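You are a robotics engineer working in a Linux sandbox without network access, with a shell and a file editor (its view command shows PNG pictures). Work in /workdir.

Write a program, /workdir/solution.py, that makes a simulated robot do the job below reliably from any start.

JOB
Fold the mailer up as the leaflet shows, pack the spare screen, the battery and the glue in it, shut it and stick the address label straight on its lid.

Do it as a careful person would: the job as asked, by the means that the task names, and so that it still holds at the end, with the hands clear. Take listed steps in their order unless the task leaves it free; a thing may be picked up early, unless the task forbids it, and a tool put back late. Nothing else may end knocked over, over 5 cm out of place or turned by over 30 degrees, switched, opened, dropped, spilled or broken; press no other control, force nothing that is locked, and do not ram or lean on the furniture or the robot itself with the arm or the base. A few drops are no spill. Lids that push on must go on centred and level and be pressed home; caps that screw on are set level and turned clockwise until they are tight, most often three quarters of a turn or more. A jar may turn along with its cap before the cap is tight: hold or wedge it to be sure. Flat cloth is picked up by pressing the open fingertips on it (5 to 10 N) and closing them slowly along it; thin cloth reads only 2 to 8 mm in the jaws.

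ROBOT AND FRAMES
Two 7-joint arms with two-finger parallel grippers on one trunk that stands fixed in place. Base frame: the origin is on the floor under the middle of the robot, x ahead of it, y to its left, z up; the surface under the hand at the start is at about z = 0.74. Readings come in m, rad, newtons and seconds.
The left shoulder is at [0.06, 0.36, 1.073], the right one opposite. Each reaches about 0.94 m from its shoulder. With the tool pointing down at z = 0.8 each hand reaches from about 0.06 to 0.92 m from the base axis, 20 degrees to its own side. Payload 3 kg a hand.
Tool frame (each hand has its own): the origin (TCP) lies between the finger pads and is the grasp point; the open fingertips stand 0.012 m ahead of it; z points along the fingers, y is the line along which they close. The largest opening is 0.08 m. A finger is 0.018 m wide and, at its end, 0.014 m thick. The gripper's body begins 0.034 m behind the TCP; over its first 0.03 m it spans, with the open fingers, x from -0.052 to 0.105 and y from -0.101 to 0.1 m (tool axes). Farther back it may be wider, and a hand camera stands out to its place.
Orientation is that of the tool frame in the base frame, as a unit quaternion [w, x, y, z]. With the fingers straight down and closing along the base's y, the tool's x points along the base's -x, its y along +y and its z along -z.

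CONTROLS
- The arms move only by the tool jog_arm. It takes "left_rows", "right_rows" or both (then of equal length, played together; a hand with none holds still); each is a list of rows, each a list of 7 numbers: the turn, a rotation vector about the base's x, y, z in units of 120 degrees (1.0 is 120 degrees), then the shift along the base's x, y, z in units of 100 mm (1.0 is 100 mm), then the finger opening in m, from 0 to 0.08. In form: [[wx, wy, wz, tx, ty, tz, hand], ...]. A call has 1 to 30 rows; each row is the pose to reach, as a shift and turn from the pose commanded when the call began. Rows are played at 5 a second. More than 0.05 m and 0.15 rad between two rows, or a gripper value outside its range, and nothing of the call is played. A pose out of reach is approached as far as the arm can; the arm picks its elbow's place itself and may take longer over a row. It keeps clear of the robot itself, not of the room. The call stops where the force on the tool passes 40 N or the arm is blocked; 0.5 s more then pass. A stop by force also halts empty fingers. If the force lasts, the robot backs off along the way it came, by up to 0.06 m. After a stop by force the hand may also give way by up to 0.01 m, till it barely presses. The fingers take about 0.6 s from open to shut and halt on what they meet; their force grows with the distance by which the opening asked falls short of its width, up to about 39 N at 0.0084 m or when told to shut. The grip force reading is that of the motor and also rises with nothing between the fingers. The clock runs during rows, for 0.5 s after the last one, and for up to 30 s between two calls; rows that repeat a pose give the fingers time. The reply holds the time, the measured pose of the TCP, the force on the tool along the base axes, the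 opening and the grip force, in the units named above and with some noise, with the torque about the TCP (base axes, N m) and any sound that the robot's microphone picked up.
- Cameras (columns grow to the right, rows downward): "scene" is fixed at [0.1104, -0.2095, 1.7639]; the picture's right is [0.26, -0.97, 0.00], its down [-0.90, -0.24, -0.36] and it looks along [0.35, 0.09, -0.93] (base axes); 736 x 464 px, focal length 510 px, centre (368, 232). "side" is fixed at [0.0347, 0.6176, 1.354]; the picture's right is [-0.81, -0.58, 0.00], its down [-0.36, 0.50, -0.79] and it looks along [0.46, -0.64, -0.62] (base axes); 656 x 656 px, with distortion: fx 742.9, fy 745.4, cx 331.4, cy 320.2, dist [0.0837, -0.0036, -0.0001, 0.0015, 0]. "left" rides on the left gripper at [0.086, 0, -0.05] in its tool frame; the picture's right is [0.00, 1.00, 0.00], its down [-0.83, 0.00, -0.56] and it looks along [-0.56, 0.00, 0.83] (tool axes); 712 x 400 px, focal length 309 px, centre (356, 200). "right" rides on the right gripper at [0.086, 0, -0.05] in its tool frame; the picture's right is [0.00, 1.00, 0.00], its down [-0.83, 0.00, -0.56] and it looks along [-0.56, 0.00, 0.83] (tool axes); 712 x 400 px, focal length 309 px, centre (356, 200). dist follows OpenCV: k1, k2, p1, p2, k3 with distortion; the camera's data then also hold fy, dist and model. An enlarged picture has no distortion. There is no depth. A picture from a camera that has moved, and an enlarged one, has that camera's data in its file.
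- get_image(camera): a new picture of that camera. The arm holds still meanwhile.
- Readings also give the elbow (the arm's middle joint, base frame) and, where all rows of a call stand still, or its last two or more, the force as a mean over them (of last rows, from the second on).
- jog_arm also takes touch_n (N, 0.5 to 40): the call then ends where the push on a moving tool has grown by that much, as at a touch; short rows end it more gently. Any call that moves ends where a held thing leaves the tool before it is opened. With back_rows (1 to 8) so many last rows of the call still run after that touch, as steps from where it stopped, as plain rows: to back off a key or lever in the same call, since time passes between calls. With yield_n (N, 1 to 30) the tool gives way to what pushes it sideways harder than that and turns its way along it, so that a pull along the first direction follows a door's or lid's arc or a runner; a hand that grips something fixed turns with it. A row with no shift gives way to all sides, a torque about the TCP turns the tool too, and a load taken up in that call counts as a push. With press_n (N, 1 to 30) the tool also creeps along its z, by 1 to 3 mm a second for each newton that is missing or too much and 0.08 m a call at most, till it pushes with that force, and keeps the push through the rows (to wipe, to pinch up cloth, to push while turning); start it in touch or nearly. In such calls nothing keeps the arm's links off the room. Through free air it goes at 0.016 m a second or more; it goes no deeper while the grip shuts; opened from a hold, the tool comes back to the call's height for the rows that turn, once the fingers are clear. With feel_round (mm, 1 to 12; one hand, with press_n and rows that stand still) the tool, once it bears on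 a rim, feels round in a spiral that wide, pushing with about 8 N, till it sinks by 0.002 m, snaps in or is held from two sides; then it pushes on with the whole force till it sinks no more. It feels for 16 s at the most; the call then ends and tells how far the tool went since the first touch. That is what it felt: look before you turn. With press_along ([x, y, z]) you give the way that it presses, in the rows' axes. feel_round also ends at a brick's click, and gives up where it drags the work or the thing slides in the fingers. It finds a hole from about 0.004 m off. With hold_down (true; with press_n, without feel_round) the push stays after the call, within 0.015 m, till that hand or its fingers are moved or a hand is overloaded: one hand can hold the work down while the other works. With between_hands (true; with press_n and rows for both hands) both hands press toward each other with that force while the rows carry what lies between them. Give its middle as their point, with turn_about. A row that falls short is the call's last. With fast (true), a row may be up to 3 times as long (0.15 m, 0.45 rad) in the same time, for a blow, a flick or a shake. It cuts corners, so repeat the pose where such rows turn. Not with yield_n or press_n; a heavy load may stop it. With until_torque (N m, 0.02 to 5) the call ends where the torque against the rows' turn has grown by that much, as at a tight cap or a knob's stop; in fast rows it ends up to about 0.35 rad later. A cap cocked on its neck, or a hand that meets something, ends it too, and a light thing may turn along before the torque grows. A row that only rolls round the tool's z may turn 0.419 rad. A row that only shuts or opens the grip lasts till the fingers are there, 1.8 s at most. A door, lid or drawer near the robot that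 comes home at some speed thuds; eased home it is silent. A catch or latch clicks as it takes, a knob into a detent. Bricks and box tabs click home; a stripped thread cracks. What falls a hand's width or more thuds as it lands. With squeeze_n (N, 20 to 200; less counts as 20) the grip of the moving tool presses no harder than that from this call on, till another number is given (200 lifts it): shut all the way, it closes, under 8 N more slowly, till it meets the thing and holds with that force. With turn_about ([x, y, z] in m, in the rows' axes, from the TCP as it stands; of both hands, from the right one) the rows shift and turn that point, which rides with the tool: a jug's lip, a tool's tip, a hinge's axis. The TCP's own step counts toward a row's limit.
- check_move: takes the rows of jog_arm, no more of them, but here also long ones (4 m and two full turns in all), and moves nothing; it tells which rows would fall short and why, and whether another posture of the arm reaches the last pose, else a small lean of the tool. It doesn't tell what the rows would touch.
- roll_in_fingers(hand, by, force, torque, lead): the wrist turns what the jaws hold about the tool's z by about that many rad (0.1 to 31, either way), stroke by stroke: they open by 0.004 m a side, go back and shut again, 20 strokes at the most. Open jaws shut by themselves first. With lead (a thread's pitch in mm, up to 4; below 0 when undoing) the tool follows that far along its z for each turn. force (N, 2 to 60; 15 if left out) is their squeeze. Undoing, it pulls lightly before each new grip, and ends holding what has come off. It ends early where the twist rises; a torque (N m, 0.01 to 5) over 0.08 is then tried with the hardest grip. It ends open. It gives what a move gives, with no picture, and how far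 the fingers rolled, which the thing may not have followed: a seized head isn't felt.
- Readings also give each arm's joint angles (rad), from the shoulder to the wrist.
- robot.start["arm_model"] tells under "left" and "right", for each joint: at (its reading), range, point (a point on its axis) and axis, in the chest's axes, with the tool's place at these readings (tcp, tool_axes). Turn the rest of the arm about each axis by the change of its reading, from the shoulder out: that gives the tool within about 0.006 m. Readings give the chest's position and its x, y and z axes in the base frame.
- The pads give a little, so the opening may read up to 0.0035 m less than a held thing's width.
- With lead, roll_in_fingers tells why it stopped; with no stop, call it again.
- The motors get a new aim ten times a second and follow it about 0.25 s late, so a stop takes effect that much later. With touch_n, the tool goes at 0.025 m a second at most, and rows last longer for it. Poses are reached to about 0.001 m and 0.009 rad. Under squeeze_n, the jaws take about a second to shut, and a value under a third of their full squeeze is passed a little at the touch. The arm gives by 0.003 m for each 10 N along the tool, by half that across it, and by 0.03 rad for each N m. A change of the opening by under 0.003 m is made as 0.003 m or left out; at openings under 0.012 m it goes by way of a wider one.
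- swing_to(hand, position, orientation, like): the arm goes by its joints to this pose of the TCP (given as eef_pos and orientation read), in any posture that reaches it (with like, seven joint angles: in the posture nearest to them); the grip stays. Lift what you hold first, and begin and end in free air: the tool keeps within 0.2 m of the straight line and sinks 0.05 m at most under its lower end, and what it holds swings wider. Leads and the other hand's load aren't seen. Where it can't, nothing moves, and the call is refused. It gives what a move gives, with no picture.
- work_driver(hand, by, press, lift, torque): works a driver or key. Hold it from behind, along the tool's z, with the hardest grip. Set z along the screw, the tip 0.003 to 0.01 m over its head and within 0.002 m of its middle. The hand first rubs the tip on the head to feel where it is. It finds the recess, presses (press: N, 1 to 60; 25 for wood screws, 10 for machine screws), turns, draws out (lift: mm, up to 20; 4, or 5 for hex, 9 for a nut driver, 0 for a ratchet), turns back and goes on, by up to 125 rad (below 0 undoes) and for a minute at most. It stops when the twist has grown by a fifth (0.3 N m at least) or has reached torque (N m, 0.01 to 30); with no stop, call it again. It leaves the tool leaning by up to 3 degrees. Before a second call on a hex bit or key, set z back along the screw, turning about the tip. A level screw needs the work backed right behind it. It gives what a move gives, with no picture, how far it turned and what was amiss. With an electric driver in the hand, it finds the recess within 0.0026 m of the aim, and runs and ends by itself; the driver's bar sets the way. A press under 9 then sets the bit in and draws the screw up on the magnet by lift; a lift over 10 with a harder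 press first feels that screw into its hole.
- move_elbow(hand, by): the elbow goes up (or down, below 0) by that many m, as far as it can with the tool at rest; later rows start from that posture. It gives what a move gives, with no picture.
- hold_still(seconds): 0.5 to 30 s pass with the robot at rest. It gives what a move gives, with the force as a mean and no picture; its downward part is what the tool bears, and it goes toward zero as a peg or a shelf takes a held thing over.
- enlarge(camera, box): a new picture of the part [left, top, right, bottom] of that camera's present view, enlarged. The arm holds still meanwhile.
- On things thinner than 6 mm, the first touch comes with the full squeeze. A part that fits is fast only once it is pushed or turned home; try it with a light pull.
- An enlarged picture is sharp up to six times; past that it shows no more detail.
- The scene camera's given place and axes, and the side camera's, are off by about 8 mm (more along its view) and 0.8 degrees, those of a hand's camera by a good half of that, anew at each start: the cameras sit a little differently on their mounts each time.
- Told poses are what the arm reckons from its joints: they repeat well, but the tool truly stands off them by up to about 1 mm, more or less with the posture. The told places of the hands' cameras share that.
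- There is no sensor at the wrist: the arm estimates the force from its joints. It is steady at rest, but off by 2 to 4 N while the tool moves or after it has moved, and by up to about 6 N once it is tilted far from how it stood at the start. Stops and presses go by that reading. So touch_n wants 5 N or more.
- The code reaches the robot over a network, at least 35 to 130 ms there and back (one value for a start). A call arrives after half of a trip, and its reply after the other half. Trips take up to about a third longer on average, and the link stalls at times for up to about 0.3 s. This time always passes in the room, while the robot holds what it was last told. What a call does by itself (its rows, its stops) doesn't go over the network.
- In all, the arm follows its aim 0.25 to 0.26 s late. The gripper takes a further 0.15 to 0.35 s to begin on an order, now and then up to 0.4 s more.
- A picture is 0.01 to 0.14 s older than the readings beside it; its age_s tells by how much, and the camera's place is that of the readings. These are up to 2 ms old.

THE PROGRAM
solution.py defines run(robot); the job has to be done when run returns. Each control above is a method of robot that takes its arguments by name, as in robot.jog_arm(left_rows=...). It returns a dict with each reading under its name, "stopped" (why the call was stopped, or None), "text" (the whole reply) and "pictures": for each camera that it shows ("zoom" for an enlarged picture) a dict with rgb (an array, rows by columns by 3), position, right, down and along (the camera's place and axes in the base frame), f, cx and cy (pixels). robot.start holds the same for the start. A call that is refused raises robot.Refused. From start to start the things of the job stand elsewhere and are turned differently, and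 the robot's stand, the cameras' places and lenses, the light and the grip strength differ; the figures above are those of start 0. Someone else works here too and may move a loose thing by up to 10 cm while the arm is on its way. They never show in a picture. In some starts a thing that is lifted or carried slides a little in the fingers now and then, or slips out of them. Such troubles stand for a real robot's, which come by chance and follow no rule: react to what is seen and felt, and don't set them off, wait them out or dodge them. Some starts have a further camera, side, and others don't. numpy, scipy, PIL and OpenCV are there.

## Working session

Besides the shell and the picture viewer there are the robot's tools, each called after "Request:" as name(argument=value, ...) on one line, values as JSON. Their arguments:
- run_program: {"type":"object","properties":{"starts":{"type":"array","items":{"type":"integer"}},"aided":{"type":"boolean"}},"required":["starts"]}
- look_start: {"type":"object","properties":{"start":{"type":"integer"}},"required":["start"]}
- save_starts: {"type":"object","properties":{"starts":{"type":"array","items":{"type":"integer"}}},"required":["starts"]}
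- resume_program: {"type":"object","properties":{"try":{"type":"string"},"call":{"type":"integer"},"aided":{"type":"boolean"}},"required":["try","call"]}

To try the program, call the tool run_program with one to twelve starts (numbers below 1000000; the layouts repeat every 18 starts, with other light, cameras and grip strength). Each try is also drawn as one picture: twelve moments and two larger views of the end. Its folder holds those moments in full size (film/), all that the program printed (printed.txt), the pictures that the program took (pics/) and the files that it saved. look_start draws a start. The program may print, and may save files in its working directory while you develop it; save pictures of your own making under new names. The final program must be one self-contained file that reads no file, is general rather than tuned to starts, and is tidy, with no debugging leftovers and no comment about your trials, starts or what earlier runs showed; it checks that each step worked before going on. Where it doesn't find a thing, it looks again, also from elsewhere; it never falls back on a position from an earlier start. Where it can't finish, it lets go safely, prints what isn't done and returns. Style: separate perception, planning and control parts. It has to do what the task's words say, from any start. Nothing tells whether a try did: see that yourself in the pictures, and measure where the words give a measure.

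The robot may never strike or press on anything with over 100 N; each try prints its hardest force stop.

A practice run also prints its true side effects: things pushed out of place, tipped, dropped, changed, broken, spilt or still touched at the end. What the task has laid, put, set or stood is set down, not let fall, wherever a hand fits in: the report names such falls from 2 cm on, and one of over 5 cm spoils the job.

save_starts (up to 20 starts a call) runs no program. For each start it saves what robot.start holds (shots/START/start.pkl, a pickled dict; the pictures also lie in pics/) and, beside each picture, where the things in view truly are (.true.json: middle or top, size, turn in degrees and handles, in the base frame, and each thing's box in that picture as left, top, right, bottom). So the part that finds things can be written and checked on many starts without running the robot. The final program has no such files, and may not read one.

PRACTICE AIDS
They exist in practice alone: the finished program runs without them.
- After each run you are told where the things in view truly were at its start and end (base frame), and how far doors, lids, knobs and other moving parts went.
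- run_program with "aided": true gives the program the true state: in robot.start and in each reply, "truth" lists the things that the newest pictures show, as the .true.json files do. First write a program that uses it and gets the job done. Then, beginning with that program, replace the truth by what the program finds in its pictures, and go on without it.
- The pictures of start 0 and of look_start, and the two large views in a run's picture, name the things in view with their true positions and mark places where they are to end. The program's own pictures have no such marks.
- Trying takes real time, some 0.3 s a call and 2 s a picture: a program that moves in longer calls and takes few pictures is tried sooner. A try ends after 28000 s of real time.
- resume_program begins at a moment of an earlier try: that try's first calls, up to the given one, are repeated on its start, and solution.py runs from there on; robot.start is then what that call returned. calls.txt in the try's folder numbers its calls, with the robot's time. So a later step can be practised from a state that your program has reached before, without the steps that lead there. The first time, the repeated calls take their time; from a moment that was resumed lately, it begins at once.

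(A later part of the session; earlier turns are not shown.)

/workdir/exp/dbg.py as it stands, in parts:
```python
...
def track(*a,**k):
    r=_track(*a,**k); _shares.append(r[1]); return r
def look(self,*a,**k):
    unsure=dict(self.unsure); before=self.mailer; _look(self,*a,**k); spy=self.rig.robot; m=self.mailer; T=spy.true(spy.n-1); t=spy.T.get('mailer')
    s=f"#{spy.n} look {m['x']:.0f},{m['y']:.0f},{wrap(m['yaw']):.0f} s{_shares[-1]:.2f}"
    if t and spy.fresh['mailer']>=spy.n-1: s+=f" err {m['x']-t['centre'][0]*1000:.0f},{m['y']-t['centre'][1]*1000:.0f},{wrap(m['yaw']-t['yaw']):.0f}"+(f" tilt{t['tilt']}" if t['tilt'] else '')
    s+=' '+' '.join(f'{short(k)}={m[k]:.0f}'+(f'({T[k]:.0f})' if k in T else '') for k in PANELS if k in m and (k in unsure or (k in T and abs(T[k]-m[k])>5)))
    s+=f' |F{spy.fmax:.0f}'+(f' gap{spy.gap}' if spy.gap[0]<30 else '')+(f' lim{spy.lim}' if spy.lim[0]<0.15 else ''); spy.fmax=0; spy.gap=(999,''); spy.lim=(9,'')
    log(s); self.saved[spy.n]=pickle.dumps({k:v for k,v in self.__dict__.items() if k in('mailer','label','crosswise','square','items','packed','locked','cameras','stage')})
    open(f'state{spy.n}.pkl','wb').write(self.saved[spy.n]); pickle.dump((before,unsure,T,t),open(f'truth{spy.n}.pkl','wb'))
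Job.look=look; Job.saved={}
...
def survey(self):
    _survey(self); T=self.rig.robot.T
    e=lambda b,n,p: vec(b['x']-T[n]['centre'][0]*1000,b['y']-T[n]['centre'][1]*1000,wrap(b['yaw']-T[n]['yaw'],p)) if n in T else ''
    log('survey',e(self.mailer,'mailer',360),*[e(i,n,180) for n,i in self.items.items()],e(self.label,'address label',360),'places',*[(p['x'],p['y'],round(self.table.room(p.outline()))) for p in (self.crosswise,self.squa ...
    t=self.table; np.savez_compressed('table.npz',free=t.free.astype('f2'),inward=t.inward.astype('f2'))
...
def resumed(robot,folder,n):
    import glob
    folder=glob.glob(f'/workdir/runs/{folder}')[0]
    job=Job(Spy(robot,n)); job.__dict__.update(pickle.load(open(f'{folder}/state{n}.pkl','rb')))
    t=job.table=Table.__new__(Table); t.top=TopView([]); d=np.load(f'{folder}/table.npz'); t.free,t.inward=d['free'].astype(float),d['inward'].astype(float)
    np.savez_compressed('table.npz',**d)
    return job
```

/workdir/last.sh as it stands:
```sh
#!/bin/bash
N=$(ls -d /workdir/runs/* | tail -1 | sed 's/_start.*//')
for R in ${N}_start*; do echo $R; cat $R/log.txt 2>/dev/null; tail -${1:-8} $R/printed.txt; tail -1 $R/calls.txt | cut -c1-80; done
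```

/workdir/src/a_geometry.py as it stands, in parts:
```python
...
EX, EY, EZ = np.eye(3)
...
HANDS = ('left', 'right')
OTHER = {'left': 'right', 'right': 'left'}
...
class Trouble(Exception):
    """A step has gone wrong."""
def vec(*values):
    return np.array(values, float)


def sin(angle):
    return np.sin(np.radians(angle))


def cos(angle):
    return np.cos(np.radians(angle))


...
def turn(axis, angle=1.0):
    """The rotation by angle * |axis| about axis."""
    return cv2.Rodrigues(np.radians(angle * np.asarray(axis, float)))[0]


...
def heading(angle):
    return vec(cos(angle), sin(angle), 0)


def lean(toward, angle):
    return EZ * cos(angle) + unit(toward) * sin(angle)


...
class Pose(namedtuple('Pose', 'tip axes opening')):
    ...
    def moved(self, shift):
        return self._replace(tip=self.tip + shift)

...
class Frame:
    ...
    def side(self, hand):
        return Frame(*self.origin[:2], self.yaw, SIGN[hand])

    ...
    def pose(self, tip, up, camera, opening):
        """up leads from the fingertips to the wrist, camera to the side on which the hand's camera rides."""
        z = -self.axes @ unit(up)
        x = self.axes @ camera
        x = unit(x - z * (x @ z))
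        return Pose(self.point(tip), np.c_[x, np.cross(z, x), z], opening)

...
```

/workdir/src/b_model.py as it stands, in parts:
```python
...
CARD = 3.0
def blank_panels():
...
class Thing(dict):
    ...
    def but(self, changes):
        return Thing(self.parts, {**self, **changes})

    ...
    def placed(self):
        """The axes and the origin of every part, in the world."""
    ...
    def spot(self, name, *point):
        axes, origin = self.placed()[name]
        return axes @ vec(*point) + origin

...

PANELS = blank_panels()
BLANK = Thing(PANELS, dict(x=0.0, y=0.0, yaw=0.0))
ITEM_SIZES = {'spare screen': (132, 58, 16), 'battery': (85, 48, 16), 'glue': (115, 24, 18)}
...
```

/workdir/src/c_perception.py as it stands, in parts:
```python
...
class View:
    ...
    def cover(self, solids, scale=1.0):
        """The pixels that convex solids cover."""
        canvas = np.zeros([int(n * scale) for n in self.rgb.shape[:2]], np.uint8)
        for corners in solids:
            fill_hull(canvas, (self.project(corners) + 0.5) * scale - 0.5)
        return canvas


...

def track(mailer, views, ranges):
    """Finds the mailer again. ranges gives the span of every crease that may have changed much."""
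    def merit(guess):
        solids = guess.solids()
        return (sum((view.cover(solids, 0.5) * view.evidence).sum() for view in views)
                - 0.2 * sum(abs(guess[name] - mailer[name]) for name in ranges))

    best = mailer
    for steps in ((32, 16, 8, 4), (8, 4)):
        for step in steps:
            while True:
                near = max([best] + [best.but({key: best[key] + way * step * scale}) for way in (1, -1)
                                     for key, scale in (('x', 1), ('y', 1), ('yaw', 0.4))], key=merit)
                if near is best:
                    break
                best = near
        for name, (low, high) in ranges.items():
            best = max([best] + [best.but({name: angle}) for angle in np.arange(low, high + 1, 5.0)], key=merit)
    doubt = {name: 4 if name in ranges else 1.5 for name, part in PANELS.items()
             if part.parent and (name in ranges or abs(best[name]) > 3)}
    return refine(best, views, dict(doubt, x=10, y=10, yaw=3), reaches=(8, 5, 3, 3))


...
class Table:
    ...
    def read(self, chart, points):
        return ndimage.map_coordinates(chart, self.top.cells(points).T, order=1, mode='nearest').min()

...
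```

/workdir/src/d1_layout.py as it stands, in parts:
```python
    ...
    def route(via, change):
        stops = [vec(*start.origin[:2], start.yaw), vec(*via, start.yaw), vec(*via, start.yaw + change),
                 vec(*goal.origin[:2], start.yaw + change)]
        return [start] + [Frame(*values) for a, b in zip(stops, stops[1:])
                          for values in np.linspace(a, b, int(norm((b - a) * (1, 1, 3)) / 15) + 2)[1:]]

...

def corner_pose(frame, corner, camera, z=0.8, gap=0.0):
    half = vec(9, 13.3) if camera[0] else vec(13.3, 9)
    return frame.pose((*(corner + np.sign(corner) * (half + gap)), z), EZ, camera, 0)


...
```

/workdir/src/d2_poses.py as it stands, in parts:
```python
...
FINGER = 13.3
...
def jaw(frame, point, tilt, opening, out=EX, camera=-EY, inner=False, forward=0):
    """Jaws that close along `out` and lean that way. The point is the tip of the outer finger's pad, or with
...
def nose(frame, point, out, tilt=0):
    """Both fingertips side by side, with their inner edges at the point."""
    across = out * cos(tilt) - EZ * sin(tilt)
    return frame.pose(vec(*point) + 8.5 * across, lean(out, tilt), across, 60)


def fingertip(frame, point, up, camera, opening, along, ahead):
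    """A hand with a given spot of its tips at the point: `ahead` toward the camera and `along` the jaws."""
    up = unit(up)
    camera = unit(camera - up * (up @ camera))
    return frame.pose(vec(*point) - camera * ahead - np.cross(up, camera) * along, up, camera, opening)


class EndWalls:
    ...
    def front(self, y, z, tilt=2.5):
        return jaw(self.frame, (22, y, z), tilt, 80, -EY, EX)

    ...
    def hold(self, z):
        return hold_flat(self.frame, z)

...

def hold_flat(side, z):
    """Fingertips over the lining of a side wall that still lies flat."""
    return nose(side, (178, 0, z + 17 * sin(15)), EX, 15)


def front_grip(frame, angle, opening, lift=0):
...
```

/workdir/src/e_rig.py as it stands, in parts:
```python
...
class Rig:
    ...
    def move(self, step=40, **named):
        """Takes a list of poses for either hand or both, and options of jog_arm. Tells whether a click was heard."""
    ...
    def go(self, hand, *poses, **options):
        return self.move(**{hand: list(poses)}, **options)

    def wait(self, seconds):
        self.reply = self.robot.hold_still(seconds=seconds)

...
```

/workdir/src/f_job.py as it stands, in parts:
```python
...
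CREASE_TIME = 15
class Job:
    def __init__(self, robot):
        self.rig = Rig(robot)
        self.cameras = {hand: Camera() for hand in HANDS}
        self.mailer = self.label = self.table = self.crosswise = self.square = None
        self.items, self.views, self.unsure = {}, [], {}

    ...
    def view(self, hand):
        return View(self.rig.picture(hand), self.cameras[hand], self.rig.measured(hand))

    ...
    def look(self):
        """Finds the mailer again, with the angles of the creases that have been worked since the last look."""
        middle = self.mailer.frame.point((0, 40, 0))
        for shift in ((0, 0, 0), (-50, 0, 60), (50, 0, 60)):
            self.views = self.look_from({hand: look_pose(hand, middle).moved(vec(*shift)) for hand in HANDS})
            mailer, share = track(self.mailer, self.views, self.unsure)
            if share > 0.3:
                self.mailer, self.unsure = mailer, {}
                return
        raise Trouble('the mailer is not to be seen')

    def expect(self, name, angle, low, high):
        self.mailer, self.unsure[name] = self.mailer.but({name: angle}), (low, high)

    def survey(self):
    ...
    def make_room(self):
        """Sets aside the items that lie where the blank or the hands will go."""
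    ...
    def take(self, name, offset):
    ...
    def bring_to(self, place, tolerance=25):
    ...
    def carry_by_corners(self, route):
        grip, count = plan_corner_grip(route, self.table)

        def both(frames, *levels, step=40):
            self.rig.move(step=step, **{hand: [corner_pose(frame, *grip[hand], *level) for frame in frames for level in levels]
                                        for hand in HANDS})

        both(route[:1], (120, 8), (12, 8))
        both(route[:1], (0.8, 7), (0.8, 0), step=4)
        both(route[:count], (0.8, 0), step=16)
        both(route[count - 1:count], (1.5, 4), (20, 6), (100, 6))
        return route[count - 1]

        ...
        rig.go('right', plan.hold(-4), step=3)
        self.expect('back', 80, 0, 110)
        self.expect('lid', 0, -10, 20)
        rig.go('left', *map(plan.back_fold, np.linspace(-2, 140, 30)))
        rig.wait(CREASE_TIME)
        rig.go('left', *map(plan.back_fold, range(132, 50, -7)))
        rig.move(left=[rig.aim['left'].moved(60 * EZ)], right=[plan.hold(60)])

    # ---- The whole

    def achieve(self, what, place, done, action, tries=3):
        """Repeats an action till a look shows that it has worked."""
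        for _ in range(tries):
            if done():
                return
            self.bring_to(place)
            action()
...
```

```bash
cd /workdir; python3 - <<'EOF'
import re
s=open('src/d1_layout.py').read()
s=s.replace("def corner_pose(frame, corner, camera, z=0.8, gap=0.0):","def corner_pose(frame, corner, camera, z=1.7, gap=0.7):")
open('src/d1_layout.py','w').write(s)

s=open('src/d2_poses.py').read()
s=s.replace('''def hold_flat(side, z):
    """Fingertips over the lining of a side wall that still lies flat."""
    return nose(side, (178, 0, z + 17 * sin(15)), EX, 15)

''','''class Side:
    """The poses in which a hand works on its own side of the mailer. x leads outward on that side."""
    # Ways of the fingers: x and z, then the lean and the opening, then y or the lean toward the robot.
    BACK_EAR_SWEEP = ((140, 45, 30), (125, 35, 30), (112, 26, 31), (100, 21, 33), (86, 19, 35), (73, 21, 37), (65, 25, 38))
    SCOOP_FROM_TABLE = ((225, 12, 19, 0, -3), (219, 24, 27, 0, -3), (209, 39, 35, 0, -5), (194, 52, 42, 0, -8))
    SCOOP_OVER = ((178, 64, 45, 0), (157, 76, 45, 25), (132, 86, 45, 50))
    WALL_UP = ((148, 43, 45, 50), (122, 44, 45, 50), (105, 46, 45, 50), (91, 48, 45, 48))
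    LINING_DOWN = ((91, 47, 30, 43, 3), (90.5, 48, 15, 39, 6), (90.3, 50, 3, 36, 8))
    # The wing's angle, and the place of the fingertips along the lid's x and z.
    WING_STROKE = np.array([(-15, 117, -31.4), (0, 117, -19.4), (10, 119.3, -7.9), (20, 119, 3), (30, 116.9, 12.4),
                            (50, 110.1, 25.9), (70, 97.2, 36.7), (90, 82.7, 41.5), (110, 65.8, 40), (130, 53.8, 34.2),
                            (150, 45.5, 26.9), (160, 41.7, 21.6)])

    def __init__(self, mailer, hand):
        self.mailer, self.frame = mailer, mailer.frame.side(hand)

    def shift(self, pose, *by):
        return self.frame.shift(pose, *by)

    def hold_flat(self, z):
        """Over the lining of a side wall that still lies flat."""
        return nose(self.frame, (178, 0, z + 17 * sin(15)), EX, 15)

    def front_ear(self, angle):
        shape = BLANK.but({'front': self.mailer['front'], 'right front ear': angle})
        point = shape.spot('right front ear', 121, -49 - np.interp(angle, (15, 55, 120), (19, 25, 33)), 0)
        return fingertip(self.frame, point, vec(0.4, -0.33, 1), -EY, 0, -FINGER, np.interp(angle, (80, 100), (-8.5, 8.5)))

    def back_ear(self, angle):
        point = BLANK.but({'back': self.mailer['back'], 'right back ear': angle}).spot('right back ear', 121, 64, 0)
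        return fingertip(self.frame, point, lean(EX, 30), EX, 80, 40, -8.5)

    def back_ear_sweep(self, *point):
        return fingertip(self.frame, point, vec(0.4, -0.55, 1), -EY, 0, -FINGER, 0)

    def at_end(self, x, z, tilt=4, opening=54):
        """The outer finger's pad at the tab on the end of the lining."""
        return jaw(self.frame, (x, -3, z), tilt, opening)

    def lining_lift(self, angle, squeeze):
        return self.at_end(156.5 + (66.5 - squeeze) * cos(angle), (66.5 - squeeze) * sin(angle) - 1)

    def scoop(self, x, z, tilt, opening, y=-12):
        return jaw(self.frame, (x, y, z), tilt, opening, inner=True)

    def claw(self, x, z, tilt, opening, forward=0):
        """The outer finger stands the wall up while the inner one turns the lining down."""
        return jaw(self.frame, (x, -12, z), tilt, opening, forward=forward)

    def front_push(self, x, y, z):
        return self.frame.pose((x, y - 40 - FINGER, z), lean(EX, 38), EX, 80)

    def back_push(self, x, y, z):
        return self.frame.pose((x, y + FINGER, z), lean(EX, 35), EX, 0)

    def half_turned(self, x, y, z, opening):
        return self.frame.pose((x, y, z), lean(EX, 25), heading(-45), opening)

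    def wall_grip(self, z, opening):
        return self.frame.pose((85, -20, z), vec(0, -0.2, 1), -EY, opening)

    def tuck_grip(self, lid, tuck, opening, lift=0):
        shape = BLANK.but({'back': 90, 'lid': lid, 'tuck': tuck})
        up = shape.placed()['tuck'][0] @ heading(52)
        return self.frame.pose(shape.spot('tuck', 40, 243.5 + lift, CARD / 2), up, EX, opening)

    def wing_push(self, angle):
        shape = BLANK.but({'back': 90, 'lid': self.mailer['lid']})
        axes = shape.placed()['lid'][0]
        x, z = (np.interp(angle, self.WING_STROKE[:, 0], self.WING_STROKE[:, k]) for k in (1, 2))
        return self.frame.pose(shape.spot('lid', x, 171, z), axes @ lean(EX, 62), axes @ lean(-EX, 28), 0)

    def rim_hold(self, depth):
        return self.frame.pose(vec(90, 0, 68) - lean(EX, 42) * depth, lean(EX, 42), EX, 60)

    def label_pin(self, z):
        return fingertip(self.frame, (0, 30, z), vec(0.6, 0.35, 1), EY, 0, -FINGER, 8.5)


def lid_push(frame, y, z):
    return frame.pose((-5, y, z), EZ, -EX, 50)


def lid_swing(frame, lid, tuck, back=0):
    """The front finger's back on the tuck flap: it swings the lid over and keeps the flap turned in."""
    point = BLANK.but({'back': 90, 'lid': lid, 'tuck': tuck}).spot('tuck', 0, 251.5 - FINGER * (lid + tuck >= 90), -back)
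    return lid_push(frame, point[1] + 25 + FINGER * (lid + tuck < 90), point[2])

''')
s=s.replace("return hold_flat(self.frame, z)","return Side(self.mailer, 'left').hold_flat(z)")
s=s.replace("return Side(self.mailer, 'left').hold_flat(z)","return Side(self.mailer, 'left').hold_flat(z)")
s+='''

# The items are stacked in this order. They are held near one end and tilted, for the hand to stay clear of the walls.
Stowage = namedtuple('Stowage', 'floor roll pitch offset')
STOWAGE = {'spare screen': Stowage(3, 0, 22, 54), 'battery': Stowage(19, 3, 12, 30), 'glue': Stowage(35, 5, 0, 0)}


def stow_pose(frame, name, opening, lift=0):
    floor, roll, pitch, offset = STOWAGE[name]
    axes, half = turn(EX, roll) @ turn(EY, pitch), vec(*ITEM_SIZES[name]) / 2
    middle = vec(0, 0, floor + 0.5 + lift + abs(axes[2]) @ half)
    return frame.pose(middle + axes @ vec(-offset, 0, half[2] - 7), axes[:, 2], -axes[:, 0], opening)


def label_grip(frame, y, z, opening):
    return frame.pose((0, y, z), vec(0, -cos(35), sin(35)), EX, opening)
'''
open('src/d2_poses.py','w').write(s)

s=open('src/c_perception.py').read()
s=s.replace('''def track(mailer, views, ranges):
    """Finds the mailer again. ranges gives the span of every crease that may have changed much."""
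    def merit(guess):
        solids = guess.solids()
        return (sum((view.cover(solids, 0.5) * view.evidence).sum() for view in views)
                - 0.2 * sum(abs(guess[name] - mailer[name]) for name in ranges))
''','''def track(mailer, views, choices):
    """Finds the mailer again. Each of the choices lists the ways in which some of its creases may now stand."""
    unsure = {name for options in choices for option in options for name in option}

    def merit(guess):
        solids = guess.solids()
        return (sum((view.cover(solids, 0.5) * view.evidence).sum() for view in views)
                - 0.2 * sum(abs(guess[name] - mailer[name]) for name in unsure))
''')
s=s.replace('''        for name, (low, high) in ranges.items():
            best = max([best] + [best.but({name: angle}) for angle in np.arange(low, high + 1, 5.0)], key=merit)
    doubt = {name: 4 if name in ranges else 1.5 for name, part in PANELS.items()
             if part.parent and (name in ranges or abs(best[name]) > 3)}''','''        for options in choices:
            best = max([best, *map(best.but, options)], key=merit)
    doubt = {name: 4 if name in unsure else 1.5 for name, part in PANELS.items()
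             if part.parent and (name in unsure or abs(best[name]) > 3)}''')
open('src/c_perception.py','w').write(s)

s=open('src/f_job.py').read()
s=s.replace("self.items, self.views, self.unsure = {}, [], {}","self.items, self.views, self.unsure = {}, [], []")
s=s.replace("self.mailer, self.unsure = mailer, {}","self.mailer, self.unsure = mailer, []")
s=s.replace('''        self.mailer, self.unsure[name] = self.mailer.but({name: angle}), (low, high)
''','''        """Notes how a crease should stand after the step at hand, and the span in which it is to be looked for."""
        self.expect_one_of([{name: angle}] + [{name: other} for other in range(low, high + 1, 5)])

    def expect_one_of(self, options):
        self.mailer = self.mailer.but(options[0])
        self.unsure.append(options)
''')
s=s.replace('''        both(route[:1], (0.8, 7), (0.8, 0), step=4)
        both(route[:count], (0.8, 0), step=16)
        both(route[count - 1:count], (1.5, 4), (20, 6), (100, 6))''','''        both(route[:1], (1.7, 7), (1.7, 0.7), step=4)
        both(route[:count], (1.7, 0.7), step=16)
        both(route[count - 1:count], (2, 4), (20, 6), (100, 6))''')
i=s.index('    # ---- The whole')
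s=s[:i]+'''    # ---- Ears

    def hold_down(self, hand):
        plan = Side(self.mailer, hand)
        self.rig.go(hand, plan.hold_flat(110), plan.hold_flat(8))
        self.rig.go(hand, plan.hold_flat(-4), step=3)

    def fold_front_ear(self, hand):
        rig, plan = self.rig, Side(self.mailer, hand)
        self.hold_down(OTHER[hand])
        rig.go(hand, plan.shift(plan.front_ear(-15), 30, 0, 90), plan.front_ear(-15))
        self.expect(hand + ' front ear', 77, 0, 90)
        rig.go(hand, *map(plan.front_ear, (0, 15, 30, 45, 60, 75, 90, 105, 120, 132)), step=12)
        rig.wait(CREASE_TIME)
        rig.go(hand, *map(plan.front_ear, (120, 100, 80, 60)), plan.shift(plan.front_ear(60), 40, 0, 40), step=20)

    def fold_back_ear(self, hand):
        """The wing leaves little room, so the ear is first bent half way and then swept in from the front."""
        rig, plan = self.rig, Side(self.mailer, hand)
        self.hold_down(OTHER[hand])
        behind = plan.back_ear(-12)
        rig.go(hand, plan.shift(behind, 70, 0, 130), plan.shift(behind, 55, 0, 45), plan.shift(behind, 30, 0, 3), behind)
        self.expect(hand + ' back ear', 74, 0, 90)
        rig.go(hand, *map(plan.back_ear, (0, 10, 20, 30, 45, 55, 64)), step=12)
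        rig.wait(12)
        sweep = [plan.back_ear_sweep(*point) for point in plan.BACK_EAR_SWEEP]
        rig.go(hand, *map(plan.back_ear, (50, 35, 20)), plan.shift(plan.back_ear(20), 40, 0, 20), step=20)
        rig.go(hand, plan.back_ear_sweep(175, 45, 45), sweep[0])
        rig.go(hand, *sweep[1:], step=12)
        rig.wait(CREASE_TIME)
        rig.go(hand, *sweep[-2:1:-1], plan.back_ear_sweep(150, 20, 60), plan.back_ear_sweep(190, 10, 120), step=20)

    # ---- Side walls

    def both(self, poses, **options):
        """Moves both hands alike, each on its own side."""
        self.rig.move(**{hand: poses(Side(self.mailer, hand)) for hand in HANDS}, **options)

    def crease_linings(self):
        """Lifts both linings off the table by friction, between the two hands."""
        self.both(lambda plan: [plan.at_end(235, 120), plan.at_end(233, 8)])
        self.both(lambda plan: [plan.at_end(228, 0.6), plan.at_end(224, 0.3), plan.at_end(217.5, -1)], step=3)
        for hand in HANDS:
            self.expect(hand + ' lining', 20, 0, 50)
        self.both(lambda plan: [plan.lining_lift(angle, 6) for angle in (3, 7, 11, 16, 21, 26, 31, 36, 41, 46, 51)])
        self.both(lambda plan: [plan.lining_lift(45, 0), plan.lining_lift(35, -3), plan.lining_lift(20, -7),
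                                plan.at_end(245, 30, 10, 22)], step=20)

    def raise_sides(self, hands):
        """Gets under the linings, curls them over and stands the walls up."""
        plans = {hand: Side(self.mailer, hand) for hand in hands}
        approach, lift = {}, {}
        for hand, plan in plans.items():
            flat = self.mailer[hand + ' wall'] < 25
            way = plan.SCOOP_FROM_TABLE if flat else ((190, 75, 42, 0),)
            above = [(245, 130, 19, 0, -3), (245, 50, 19, 0, -3)] if flat else [(205, 130, 25, 0)]
            approach[hand] = [plan.scoop(*at) for at in (*above, way[0])]
            lift[hand] = [plan.scoop(*at) for at in way + plan.SCOOP_OVER] + [plan.claw(*at) for at in plan.WALL_UP]
        self.rig.move(**approach)
        for hand in hands:
            self.expect_one_of([side_angles(hand, *angles) for angles in SIDE_STATES])
        self.rig.move(**lift, step=12)

    def press_lining_home(self, hand):
        """Pinches the doubled wall and presses on its rim with the palm, till the tab clicks into the floor."""
        rig, plan = self.rig, Side(self.mailer, hand)
        clicked = rig.go(hand, plan.claw(90.3, 40, 0, 24, 8), plan.claw(90.1, 31, 0, 9.3, 8), step=8)
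        rig.wait(0.5)
        for z in (22, 16, 13):
            if not clicked:
                clicked = rig.go(hand, plan.claw(90.1, z, 0, 9.3, 8), step=4)
        rig.go(hand, plan.claw(90.1, 28, 0, 9.3, 8), plan.claw(100, 30, 0, 30, 8), plan.claw(100, 110, 0, 30, 8))

    def lock_right_side(self):
        """While the right hand holds the wall loosely, the left one pushes the front and back walls upright."""
        rig, left, right = self.rig, Side(self.mailer, 'left'), Side(self.mailer, 'right')
        self.raise_sides(HANDS)
        rig.go('left', left.claw(91, 50, 55, 50), step=12)
        rig.go('right', *[right.claw(*at) for at in right.LINING_DOWN], step=8)
        rig.go('left', *[left.claw(*at) for at in left.WALL_UP[-2::-1]], left.claw(190, 50, 45, 50),
               left.claw(215, 70, 40, 50), left.claw(215, 150, 20, 50), step=20)
        self.mailer = self.mailer.but(side_angles('left', *SIDE_STATES[1]))
        rig.go('left', left.half_turned(140, -20, 170, 80),
               *[left.front_push(*at) for at in ((80, -40, 150), (55, -80, 100), (55, -80, 50))])
        self.expect('front', 88, 70, 90)
        self.expect('back', 88, 70, 90)
        rig.go('left', left.front_push(55, -49, 50), left.front_push(55, -75, 50), step=6)
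        rig.go('left', left.front_push(60, -70, 110), left.front_push(70, -10, 170),
               *[left.back_push(*at) for at in ((130, 0, 200), (150, 130, 220), (45, 130, 198))])
        rig.go('left', left.back_push(45, 32, 200), step=12)
        self.press_lining_home('right')
        rig.go('left', left.back_push(45, 70, 200), left.back_push(150, 80, 220))

    def lock_left_side(self):
        rig, left, right = self.rig, Side(self.mailer, 'left'), Side(self.mailer, 'right')
        rig.go('right', right.claw(150, 150, 20, 50), right.claw(100, 65, 30, 50), right.claw(90.5, 50, 55, 50))
        self.raise_sides(['left'])
        rig.go('left', *[left.claw(*at) for at in left.LINING_DOWN], step=8)
        self.press_lining_home('left')
        rig.go('right', right.claw(120, 70, 50, 50), right.claw(200, 120, 20, 50))

    # ---- Lid

    def hold_wall(self, hand):
        plan = Side(self.mailer, hand)
        self.rig.go(hand, plan.shift(plan.wall_grip(200, 30), 60, -20, 0), plan.wall_grip(120, 30), plan.wall_grip(45, 30))
        self.rig.go(hand, plan.wall_grip(45, 0), squeeze_n=20)

    def release_wall(self, hand):
        plan = Side(self.mailer, hand)
        self.rig.go(hand, plan.wall_grip(45, 30))
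        self.rig.go(hand, plan.wall_grip(120, 30))

    def fold_tuck(self):
        """Bends the lid back out of the way, and the tuck flap forward against it."""
        rig, plan = self.rig, Side(self.mailer, 'left')
        lid, tuck = self.mailer['lid'], self.mailer['tuck']
        self.hold_wall('right')
        rig.go('left', plan.tuck_grip(lid, tuck, 60, 70), plan.tuck_grip(lid, tuck, 60))
        rig.go('left', plan.tuck_grip(lid, tuck, 0), squeeze_n=200)
        self.expect_one_of([{'lid': -angle, 'tuck': max(angle - 3, tuck)} for angle in (64, *range(0, 81, 5))])
        rig.go('left', *[plan.tuck_grip(angle, max(tuck, -angle), 0) for angle in np.linspace(lid, -105, 25)])
        rig.wait(CREASE_TIME)
        rig.go('left', *[plan.tuck_grip(-angle, angle, 0) for angle in range(100, 64, -5)])
        rig.go('left', plan.tuck_grip(-65, 65, 60))
        rig.go('left', plan.tuck_grip(-65, 65, 60, 70))
        self.release_wall('right')

    def fold_wing(self, hand):
        rig, plan = self.rig, Side(self.mailer, hand)
        self.hold_wall(OTHER[hand])
        under = plan.wing_push(-15)
        rig.go(hand, plan.shift(under, 50, -10, 100), plan.shift(under, 40, 0, 0), under)
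        self.expect(hand + ' wing', 92, 0, 110)
        rig.go(hand, *map(plan.wing_push, range(0, 161, 8)))
        rig.wait(CREASE_TIME)
        rig.go(hand, *map(plan.wing_push, range(150, 59, -10)), plan.shift(plan.wing_push(60), 60, 0, 60))
        self.release_wall(OTHER[hand])

    def shut_lid(self):
        rig, frame, right = self.rig, self.mailer.frame, Side(self.mailer, 'right')
        rig.go('right', right.rim_hold(-70), right.rim_hold(-10))
        rig.go('right', right.rim_hold(6), step=3)
        behind = lid_swing(frame, self.mailer['lid'], self.mailer['tuck'], 20)
        rig.go('left', frame.shift(behind, -150, 0, 80), frame.shift(behind, 0, 0, 50), behind)
        self.expect_one_of([{'lid': 91, 'tuck': 88}] + [{'lid': angle, 'tuck': 70} for angle in range(-60, 90, 10)])
        lids, tucks = (self.mailer['lid'] * 0 - 63, -45, -20, 0, 25, 45, 53, 60), (61, 80, 90, 95, 105, 115, 118, 115)
        angles = np.concatenate([np.linspace(a, b, 5)[1:] for a, b in zip(lids, lids[1:])])
        rig.go('left', *[lid_swing(frame, angle, np.interp(angle, lids, tucks)) for angle in angles], step=12)
        rig.go('left', *[lid_push(frame, *at) for at in ((-15, 85), (-18, 76), (-20, 70), (-20, 66))], step=6)
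        rig.wait(CREASE_TIME)
        rig.move(left=[lid_push(frame, -20, 120)], right=[right.rim_hold(-70)])

    # ---- Packing

    def pack(self, name):
        rig, frame = self.rig, self.mailer.frame
        self.take(name, STOWAGE[name].offset)
        opening = ITEM_SIZES[name][1] + 3

        def over(x, z, opening):
            return frame.pose((x, 0, z), EZ, -EX, opening)

        rig.go('left', rig.aim['left'].moved(40 * EZ), over(-260, 125, 0), over(-STOWAGE[name].offset, 125, 0),
               stow_pose(frame, name, 0, 20))
        rig.go('left', stow_pose(frame, name, 0), step=6)
        rig.go('left', stow_pose(frame, name, opening))
        rig.wait(0.5)
        rig.go('left', stow_pose(frame, name, opening, 30), over(0, 135, 80))
        self.view('left')
        rig.go('left', over(-220, 135, 80))

    # ---- Label

    def stick_label(self):
        rig, feeder, frame, left = self.rig, self.label.frame, self.mailer.frame, Side(self.mailer, 'left')
        rig.go('right', *[label_grip(feeder, *at, 24) for at in ((-80, 200), (-60, 90), (-31, 79.5))])
        rig.go('right', label_grip(feeder, -31, 79.5, 0), squeeze_n=200)
        rig.wait(0.5)
        rig.go('right', *[label_grip(feeder, *at, 0) for at in ((-30, 85), (-26, 100), (-18, 120), (-15, 140), (-25, 170))], step=5)
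        self.view('right')
        rig.go('right', label_grip(frame, -13, 170, 0), label_grip(frame, -13, 125, 0))
        rig.go('right', *[label_grip(frame, *at, 0) for at in ((-14, 112), (-23, 98), (-29, 80))], step=3)
        rig.go('left', left.shift(left.label_pin(150), 80, 0, 0), left.label_pin(85))
        rig.go('left', left.label_pin(62), step=3)
        rig.go('right', label_grip(frame, -26.7, 83.3, 8), step=3)
        rig.wait(0.5)
        rig.go('right', label_grip(frame, -50, 83, 8), step=3)
        rig.go('right', label_grip(frame, -70, 100, 8), label_grip(frame, -70, 170, 8))
        rig.go('left', left.label_pin(90), left.shift(left.label_pin(150), 150, 0, 0))

    # ---- The whole

    def achieve(self, what, place, done, action, *details, tries=3):
        """Repeats an action till a look shows that it has worked."""
        for _ in range(tries):
            if done():
                return
            self.bring_to(place)
            action(*details)
            self.look()
        if not done():
            raise Trouble(what)

    def folded(self, least, *names):
        return lambda: all(self.mailer[name] > least for name in names)

    def run(self):
        self.survey()
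        self.make_room()
        self.look()
        self.fold()
        self.finish()

    def fold(self):
        if self.mailer['back'] < 60:
            self.bring_to(self.crosswise, 12)
        self.achieve('front', self.crosswise, self.folded(9, 'front'), self.crease_front)
        self.achieve('tuck', self.crosswise, self.folded(9, 'tuck'), self.crease_tuck)
        self.achieve('front up', self.crosswise, self.folded(65, 'front'), self.raise_front)
        self.achieve('back up', self.crosswise, self.folded(65, 'back'), self.raise_back)
        self.bring_to(self.square, 12)
        for hand in HANDS:
            self.achieve('ear', self.square, self.folded(45, hand + ' front ear'), self.fold_front_ear, hand)
            self.achieve('ear', self.square, self.folded(45, hand + ' back ear'), self.fold_back_ear, hand)
        self.achieve('linings', self.square, self.folded(10, 'left lining', 'right lining'), self.crease_linings)
        self.achieve('right side', self.square, self.folded(80, 'right wall'), self.lock_right_side)
        self.achieve('left side', self.square, self.folded(80, 'left wall'), self.lock_left_side)
        self.achieve('tuck', self.square, self.folded(45, 'tuck'), self.fold_tuck)
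        for hand in HANDS:
            self.achieve('wing', self.square, self.folded(75, hand + ' wing'), self.fold_wing, hand)

    def finish(self):
        for name in STOWAGE:
            self.pack(name)
        self.look()
        self.achieve('lid', self.square, self.folded(85, 'lid'), self.shut_lid)
        self.stick_label()
        self.look()


def run(robot):
    Job(robot).run()
'''
open('src/f_job.py','w').write(s)

s=open('src/b_model.py').read()
s=s.replace('''PANELS = blank_panels()''','''def side_angles(side, wall, rim, lining):
    return {side + ' wall': wall, side + ' rim': rim, side + ' lining': lining}


# A side wall is locked, or it has sprung back from there, or it has hardly been lifted.
SIDE_STATES = ((90, 90, 90), (43, 25, 45), (70, 60, 60), (20, 15, 35), (2, 5, 20))
PANELS = blank_panels()''')
open('src/b_model.py','w').write(s)
s=open('exp/dbg.py').read()
s=s.replace("unsure=dict(self.unsure); before","choices=list(self.unsure); unsure={n for o in choices for d in o for n in d}; before").replace("pickle.dump((before,unsure,T,t)","pickle.dump((before,choices,T,t)")
open('exp/dbg.py','w').write(s)
EOF
cat > exp/r1.py <<'EOF'
def run(robot):
    job=resumed(robot,'097_start14',30); job.fold(); job.finish()
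EOF
./mk.sh exp/dbg.py exp/r1.py
```

```text
(no output)
```

Request:
resume_program(try="097_start14", call=30, aided=true)

```text
start 14: the program crashed; ended at 139 s after 42 calls; force stops 1, the hardest at 43 N; side effects: order mailer front is still touched; order mailer flap is still touched; picture: runs/099_start14/film.png
truly, at the start (base frame, m): mailer middle [0.449, 0.106, 0.741], turned -86.0 degrees; spare screen middle [0.583, 0.398, 0.748], turned -55.0 degrees; mailer inside top [0.453, 0.106, 0.743], turned -86.0 degrees; battery middle [0.48, 0.523, 0.748], turned -6.0 degrees; glue middle [0.7, 0.265, 0.749], turned -145.0 degrees; address label middle [0.588, -0.326, 0.815], turned -82.0 degrees; mailer left inner wall middle [0.435, 0.297, 0.741], turned to -0.0 degrees (shut 90.0, open 0.0); label feeder middle [0.628, -0.32, 0.777], turned -82.0 degrees; mailer right lid wing middle [0.616, 0.017, 0.741], turned to 0.0 degrees (shut 90.0, open 0.0); mailer left wall top middle [0.437, 0.262, 0.741], turned to -0.0 degrees (shut 90.0, open 0.0); mailer right back ear middle [0.536, 0.005, 0.741], turned to 0.0 degrees (shut 90.0, open 0.0); mailer left outer wall middle [0.44, 0.226, 0.741], turned to -0.0 degrees (shut 90.0, open 0.0); mailer right inner wall middle [0.463, -0.086, 0.741], turned to -0.0 degrees (shut 90.0, open 0.0); mailer left back ear middle [0.521, 0.217, 0.741], turned to 0.0 degrees (shut 90.0, open 0.0); mailer right wall top middle [0.46, -0.051, 0.741], turned to -0.0 degrees (shut 90.0, open 0.0); mailer right outer wall middle [0.457, -0.015, 0.741], turned to -0.0 degrees (shut 90.0, open 0.0)
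truly, at the end (base frame, m): mailer middle [0.574, 0.037, 0.768], turned -2.0 degrees; spare screen middle [0.58, 0.66, 0.748], turned 0.0 degrees; mailer inside top [0.574, 0.042, 0.768], turned -2.0 degrees; battery middle [0.48, 0.523, 0.748], turned -6.0 degrees; glue middle [0.442, 0.66, 0.749], turned 0.0 degrees; address label middle [0.588, -0.326, 0.815], turned -82.0 degrees; mailer tuck flap middle [0.581, 0.269, 0.75], turned to 16.6 degrees (shut 90.0, open 0.0); mailer front wall middle [0.571, -0.027, 0.814], turned to 24.3 degrees (shut 90.0, open 0.0); mailer left front ear middle [0.465, -0.023, 0.814], turned to 0.2 degrees (shut 90.0, open 0.0); mailer lid middle [0.579, 0.194, 0.741], turned to 4.4 degrees (shut 90.0, open 0.0); mailer left outer wall middle [0.453, 0.041, 0.768], turned to 0.1 degrees (shut 90.0, open 0.0); mailer back wall middle [0.576, 0.114, 0.744], turned to 21.7 degrees (shut 90.0, open 0.0); mailer right front ear middle [0.678, -0.03, 0.814], turned to 0.1 degrees (shut 90.0, open 0.0); mailer left wall top middle [0.417, 0.043, 0.768], turned to -0.0 degrees (shut 90.0, open 0.0); mailer right lid wing middle [0.679, 0.19, 0.742], turned to 0.1 degrees (shut 90.0, open 0.0); mailer left lid wing middle [0.478, 0.196, 0.742], turned to 0.5 degrees (shut 90.0, open 0.0)
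truly, parts that move: mailer left inner wall turns from 90 (shut) to 0 (open) degrees: -0 at the start, -0 to -0 on the way, 0 at the end; mailer right lid wing turns from 90 (shut) to 0 (open) degrees: 0 at the start, 0 to 0.1 on the way, 0.1 at the end; mailer left wall top turns from 90 (shut) to 0 (open) degrees: -0 at the start, -0 to -0 on the way, -0 at the end; mailer right back ear turns from 90 (shut) to 0 (open) degrees: 0 at the start, 0 to 0 on the way, 0 at the end; mailer left outer wall turns from 90 (shut) to 0 (open) degrees: -0 at the start, -0 to 0.1 on the way, 0.1 at the end; mailer right inner wall turns from 90 (shut) to 0 (open) degrees: -0 at the start, -0 to -0 on the way, -0 at the end; mailer left back ear turns from 90 (shut) to 0 (open) degrees: 0 at the start, 0 to 0.3 on the way, 0.3 at the end; mailer right wall top turns from 90 (shut) to 0 (open) degrees: -0 at the start, -0 to 0.4 on the way, 0.3 at the end
Traceback (most recent call last):
  File "solution.py", line 1488, in run
    job=resumed(robot,'097_start14',30); job.fold(); job.finish()
                                         ~~~~~~~~^^
  File "solution.py", line 1463, in g
    log(f'#{self.rig.robot.n} {name}',*[x for x in a if isinstance(x,(str,int))]); return f(self,*a,**k)
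                                                                                          ~^^^^^^^^^^^^^
  File "solution.py", line 1379, in fold
    self.achieve('front up', self.crosswise, self.folded(65, 'front'), self.raise_front)
    ~~~~~~~~~~~~^^^^^^^^^^^^^^^^^^^^^^^^^^^^^^^^^^^^^^^^^^^^^^^^^^^^^^^^^^^^^^^^^^^^^^^^
  File "solution.py", line 1359, in achieve
    action(*details)
    ~~~~~~^^^^^^^^^^
  File "solution.py", line 1463, in g
    log(f'#{self.rig.robot.n} {name}',*[x for x in a if isinstance(x,(str,int))]); return f(self,*a,**k)
                                                                                          ~^^^^^^^^^^^^^
  File "solution.py", line 1143, in raise_front
    rig.go('right', *map(plan.front_fold, np.linspace(start, 141, 20)), step=20)
    ~~~~~~^^^^^^^^^^^^^^^^^^^^^^^^^^^^^^^^^^^^^^^^^^^^^^^^^^^^^^^^^^^^^^^^^^^^^^
  File "solution.py", line 958, in go
    return self.move(**{hand: list(poses)}, **options)
           ~~~~~~~~~^^^^^^^^^^^^^^^^^^^^^^^^^^^^^^^^^^
  File "solution.py", line 942, in move
    raise Trouble('a move was stopped: ' + stopped)
<run_path>.Trouble: a move was stopped: stopped in row 17 (right hand): the force on the tool passed its limit at 43 N (the readings are from after the stop); the commanded pose is now the measured one
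```

```bash
cd /workdir; ./last.sh 3
```

```text
/workdir/runs/099_start14
#31 fold
#31 carry_by_corners
#38 look 510,39,-20 s0.76 err 0,-1,0  |F3
#38 carry_by_corners
#45 look 563,19,-6 s0.87 err -0,-0,0  |F15
#45 carry_by_corners
#52 look 569,15,-2 s0.90 err -0,-0,-0  |F4
#52 crease_front
#61 look 569,18,-2 s0.84 err 0,-0,-0 F=18(17) |F16
#61 crease_tuck
#70 look 569,20,-2 s0.84 err 0,-0,-0 F=18(17) T=14(14) |F20 lim(0.07, 'lq7#66')
#70 raise_front
  #72 STOP stopped in row 17 (right hand): the force on the tool passed its limit at 43 N (the readings are from after the stop); the command
  File "solution.py", line 942, in move
    raise Trouble('a move was stopped: ' + stopped)
<run_path>.Trouble: a move was stopped: stopped in row 17 (right hand): the force on the tool passed its limit at 43 N (the readings are from after the stop); the commanded pose is now the measured one
72 139.1 s jog_arm
```

View /workdir/runs/099_start14/film.png

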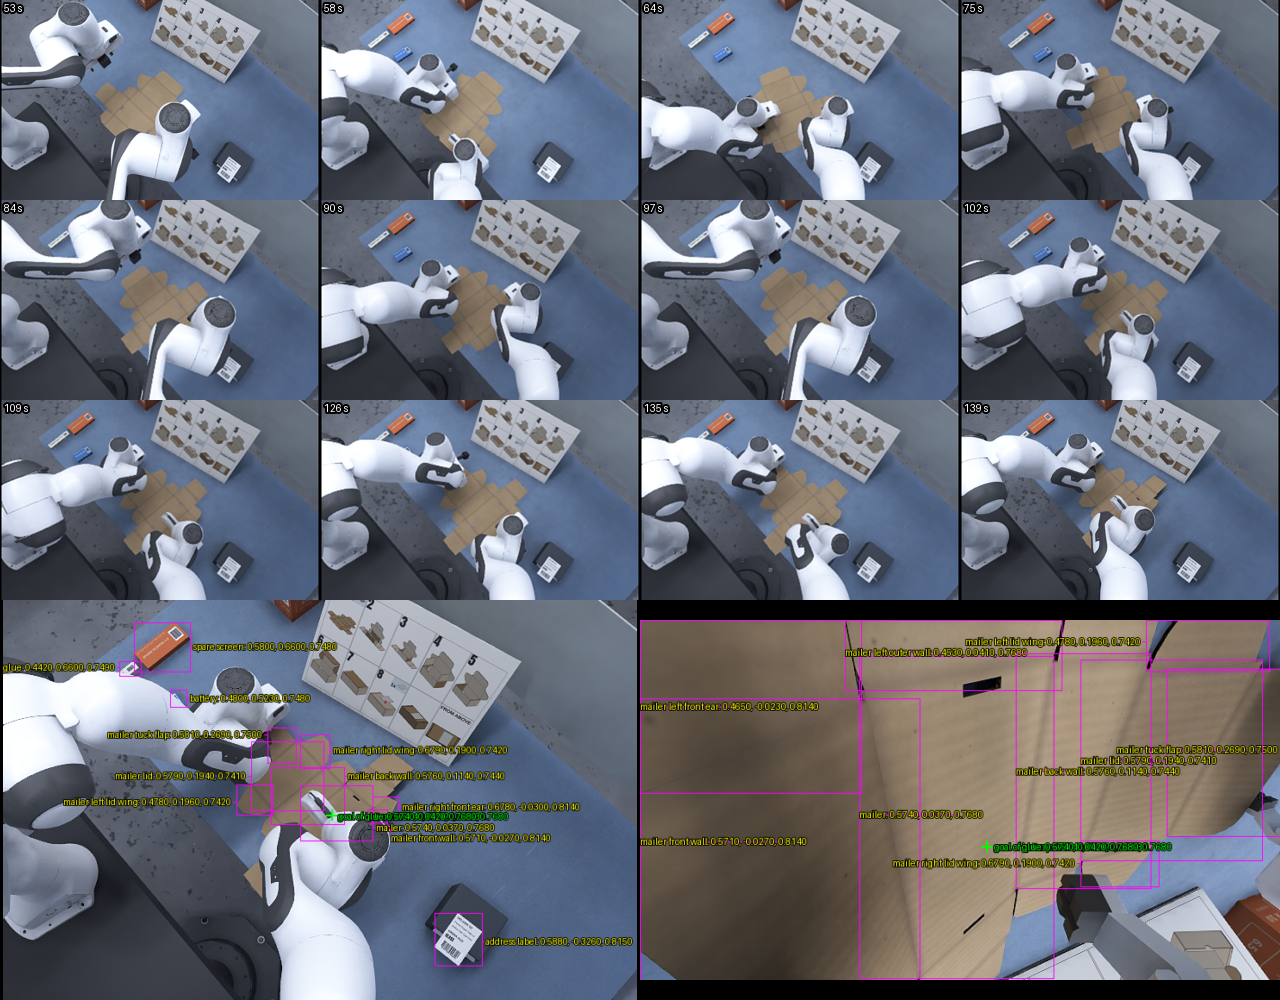

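```bash
cd /workdir; cat dev/z1.py dev/z2.py
```

```text
def main(robot):
    g=X(robot,14); W=g.W
    Fr=lambda y,z,a=2.5,op=80,x=22: jaw(W,x,y,z,a,op,out=-EY,cam=EX)
    Tu=lambda y,z,a=2.5,op=80,x=0: jaw(W,x,y,z,a,op,out=EY,cam=-EX)
    bstop=lambda y,z,a=0: nose(W,0,y,z,a,60,out=EY,camera=-1)
    fstop=lambda y,z,a=0: nose(W,0,y,z,a,60,out=-EY,camera=1)
    g.mv(left=[g.up('left',60)],right=[g.up('right',60)])
    g.mv(right=[Fr(-125,130,20)]); g.mv(left=[bstop(270,130)])
    g.mv(left=[bstop(270,6)],right=[Fr(-121,8)]); g.mv(left=[bstop(270,-4)],step=0.003); g.tell('ready')
    g.mv(right=[Fr(-117.5,0.7),Fr(-101,0.7)],step=0.003); g.tell('preload')
    tilt=lambda z: np.degrees(np.arcsin((3.5-z)/(80 if z<3.5 else 93)))
    def af(t,pre):
        z=0.5+(64-pre)*sin(t); return Fr(-49+3-(67-pre)*cos(t),z,max(-10,tilt(z)))
    g.mv(right=[af(*q) for q in ((4,12),(8,12),(13,12),(18,11))]); g.tell('lifted')
    g.mv(right=[af(*q) for q in ((24,10),(30,10),(37,10),(44,10),(50,10))]); g.tell('lifted')
    g.mv(right=[af(*q) for q in ((45,2),(33,-3),(20,-6))]+[Fr(-125,20,10),Fr(-125,60,10)],step=0.02); g.tell('released')
    g.mv(right=[fstop(-125,60),fstop(-116,6)]); g.mv(left=[bstop(275,60),Tu(285,60,15),Tu(275,8)]); g.mv(right=[fstop(-111,4)]); g.tell('ready')
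    g.mv(left=[Tu(272,0.5),Tu(254,-0.5)],step=0.003); g.tell('preload')
    def at(t,pre): return Tu(208.5-3+(62-pre)*cos(t),-0.5+(59-pre)*sin(t))
    g.mv(left=[at(*q) for q in ((4,13),(8,13),(13,13),(18,12))]); g.tell('lifted')
    g.mv(left=[at(*q) for q in ((24,11),(30,10),(37,9),(44,8),(50,8))]); g.tell('lifted')
    g.mv(left=[at(*q) for q in ((45,2),(33,-3),(20,-6))]+[Tu(280,20,10),Tu(280,60,10)],step=0.02); g.tell('released')
    W=g.locate()
    g.mv(left=[bstop(275,60),bstop(270,8),bstop(265,6)]); g.mv(right=[fstop(-125,60),Fr(-125,60,20),Fr(-120,8,20)]); g.tell('ready')
    def arc(th,a=20):
        c=spot({'F':th},'F',0,-113,0)+V(0,3,0); t=max(th,90-a); return Fr(c[1]+11*cos(t),max(6,c[2]-11*sin(t)),a)
    t0=g.A['F']
    for a,b in ((t0-3,50),(50,90),(90,141)):
        g.mv(right=[arc(t) for t in np.arange(a,b,7)]+[arc(b)],step=0.02); g.tell(b)
    g.wait(15)
    g.mv(right=[arc(t) for t in np.arange(132,60,-7)]); g.tell('released')
    g.mv(right=[g.up('right',60)],left=[bstop(280,60)]); g.tell('done')
    W=g.locate()
    hold=lambda z: nose(W,178,0,z+17*sin(15),15,60,out=EX,camera=1)
    g.mv(right=[hold(110),hold(8)]); g.mv(right=[hold(-4)],step=0.003); g.tell('hold')
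    g.mv(left=[Tu(285,60,35),Tu(280,12,35)])
    T0=g.A['T']
    def arc(th):
        l=np.clip(0.8*th,0,11); A={'B':th,'LID':l,'T':T0+0.35*l}; a=np.interp(th,(0,40),(35,20))
        c=spot(A,'T',0,267.5,0); t=max(sum(A.values()),90-a); return Tu(c[1]-11*cos(t),max(9,c[2]-11*sin(t)),a)
    for a,b in ((-2,10),(10,30),(30,60),(60,90),(90,120),(120,140)):
        g.mv(left=[arc(t) for t in np.arange(a,b,5)]+[arc(b)]); g.tell(b)
    g.view((0,0,60),0.5); g.wait(15); g.tell('held')
    g.mv(left=[arc(t) for t in np.arange(132,50,-7)]); g.tell('released')
    g.mv(left=[g.up('left',60)]); g.tell('done'); g.view((0,30,80),0.5)
def main(robot):
    g=X(robot,14); W=g.W; g.A.update(F=15)
    Fr=lambda y,z,a=2.5,op=80,x=22: jaw(W,x,y,z,a,op,out=-EY,cam=EX)
    Tu=lambda y,z,a=2.5,op=80,x=0: jaw(W,x,y,z,a,op,out=EY,cam=-EX)
    bstop=lambda y,z,a=0: nose(W,0,y,z,a,60,out=EY,camera=-1)
    fstop=lambda y,z,a=0: nose(W,0,y,z,a,60,out=-EY,camera=1)
    g.cmd['left'][2]=0.08; g.cmd['right'][2]=0.06
    g.mv(left=[Tu(270,0.5),Tu(264,0),Tu(253,-3)],step=0.003); g.tell('preload')
    tilt=lambda z: np.degrees(np.arcsin((3.5-z)/(80 if z<3.5 else 93)))
    def at(t,pre):
        z=0.5+(59-pre)*sin(t); return Tu(208.5-3+(62-pre)*cos(t),z-3.5,max(-10,tilt(z)))
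    g.mv(left=[at(*q) for q in ((4,14),(8,14),(13,14),(18,13))]); g.tell('lifted')
    g.mv(left=[at(*q) for q in ((24,12),(30,11),(37,10),(44,9))]); g.tell('lifted')
    g.mv(left=[at(*q) for q in ((42,2),(33,-3),(20,-6))]+[Tu(280,20,10),Tu(280,60,10)],step=0.02); g.tell('released')
    W=g.locate()
    g.mv(left=[bstop(275,60),bstop(270,8),bstop(265,6)]); g.mv(right=[fstop(-125,60),Fr(-125,60,20),Fr(-120,8,20)]); g.tell('ready')
    def arc(th,a=20):
        c=spot({'F':th},'F',0,-113,0)+V(0,3,0); t=max(th,90-a); return Fr(c[1]+11*cos(t),max(6,c[2]-11*sin(t)),a)
    t0=g.A['F']
    for a,b in ((t0-3,50),(50,90),(90,141)):
        g.mv(right=[arc(t) for t in np.arange(a,b,7)]+[arc(b)],step=0.02); g.tell(b)
    g.wait(15)
    g.mv(right=[arc(t) for t in np.arange(132,60,-7)]); g.tell('released')
    g.mv(right=[g.up('right',60)],left=[bstop(280,60)]); g.tell('done')
    W=g.locate()
    hold=lambda z: nose(W,178,0,z+17*sin(15),15,60,out=EX,camera=1)
    g.mv(right=[hold(110),hold(8)]); g.mv(right=[hold(-4)],step=0.003); g.tell('hold')
    g.mv(left=[Tu(280,60,22),Tu(276,7,22)])
    T0=g.A['T']
    def arc(th):
        l=np.clip(0.8*th,0,8); A={'B':th,'LID':l,'T':T0+0.35*l}; a=22
        c=spot(A,'T',0,267.5,0); t=max(sum(A.values()),90-a); return Tu(c[1]-12*cos(t),max(7,c[2]-12*sin(t)),a)
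    for a,b in ((-2,10),(10,30),(30,60),(60,90),(90,120),(120,140)):
        g.mv(left=[arc(t) for t in np.arange(a,b,5)]+[arc(b)]); g.tell(b)
    g.view((0,0,60),0.5); g.wait(15); g.tell('held')
    g.mv(left=[arc(t) for t in np.arange(132,50,-7)]); g.tell('released')
    g.mv(left=[g.up('left',60)]); g.tell('done'); g.view((0,30,80),0.5)
```

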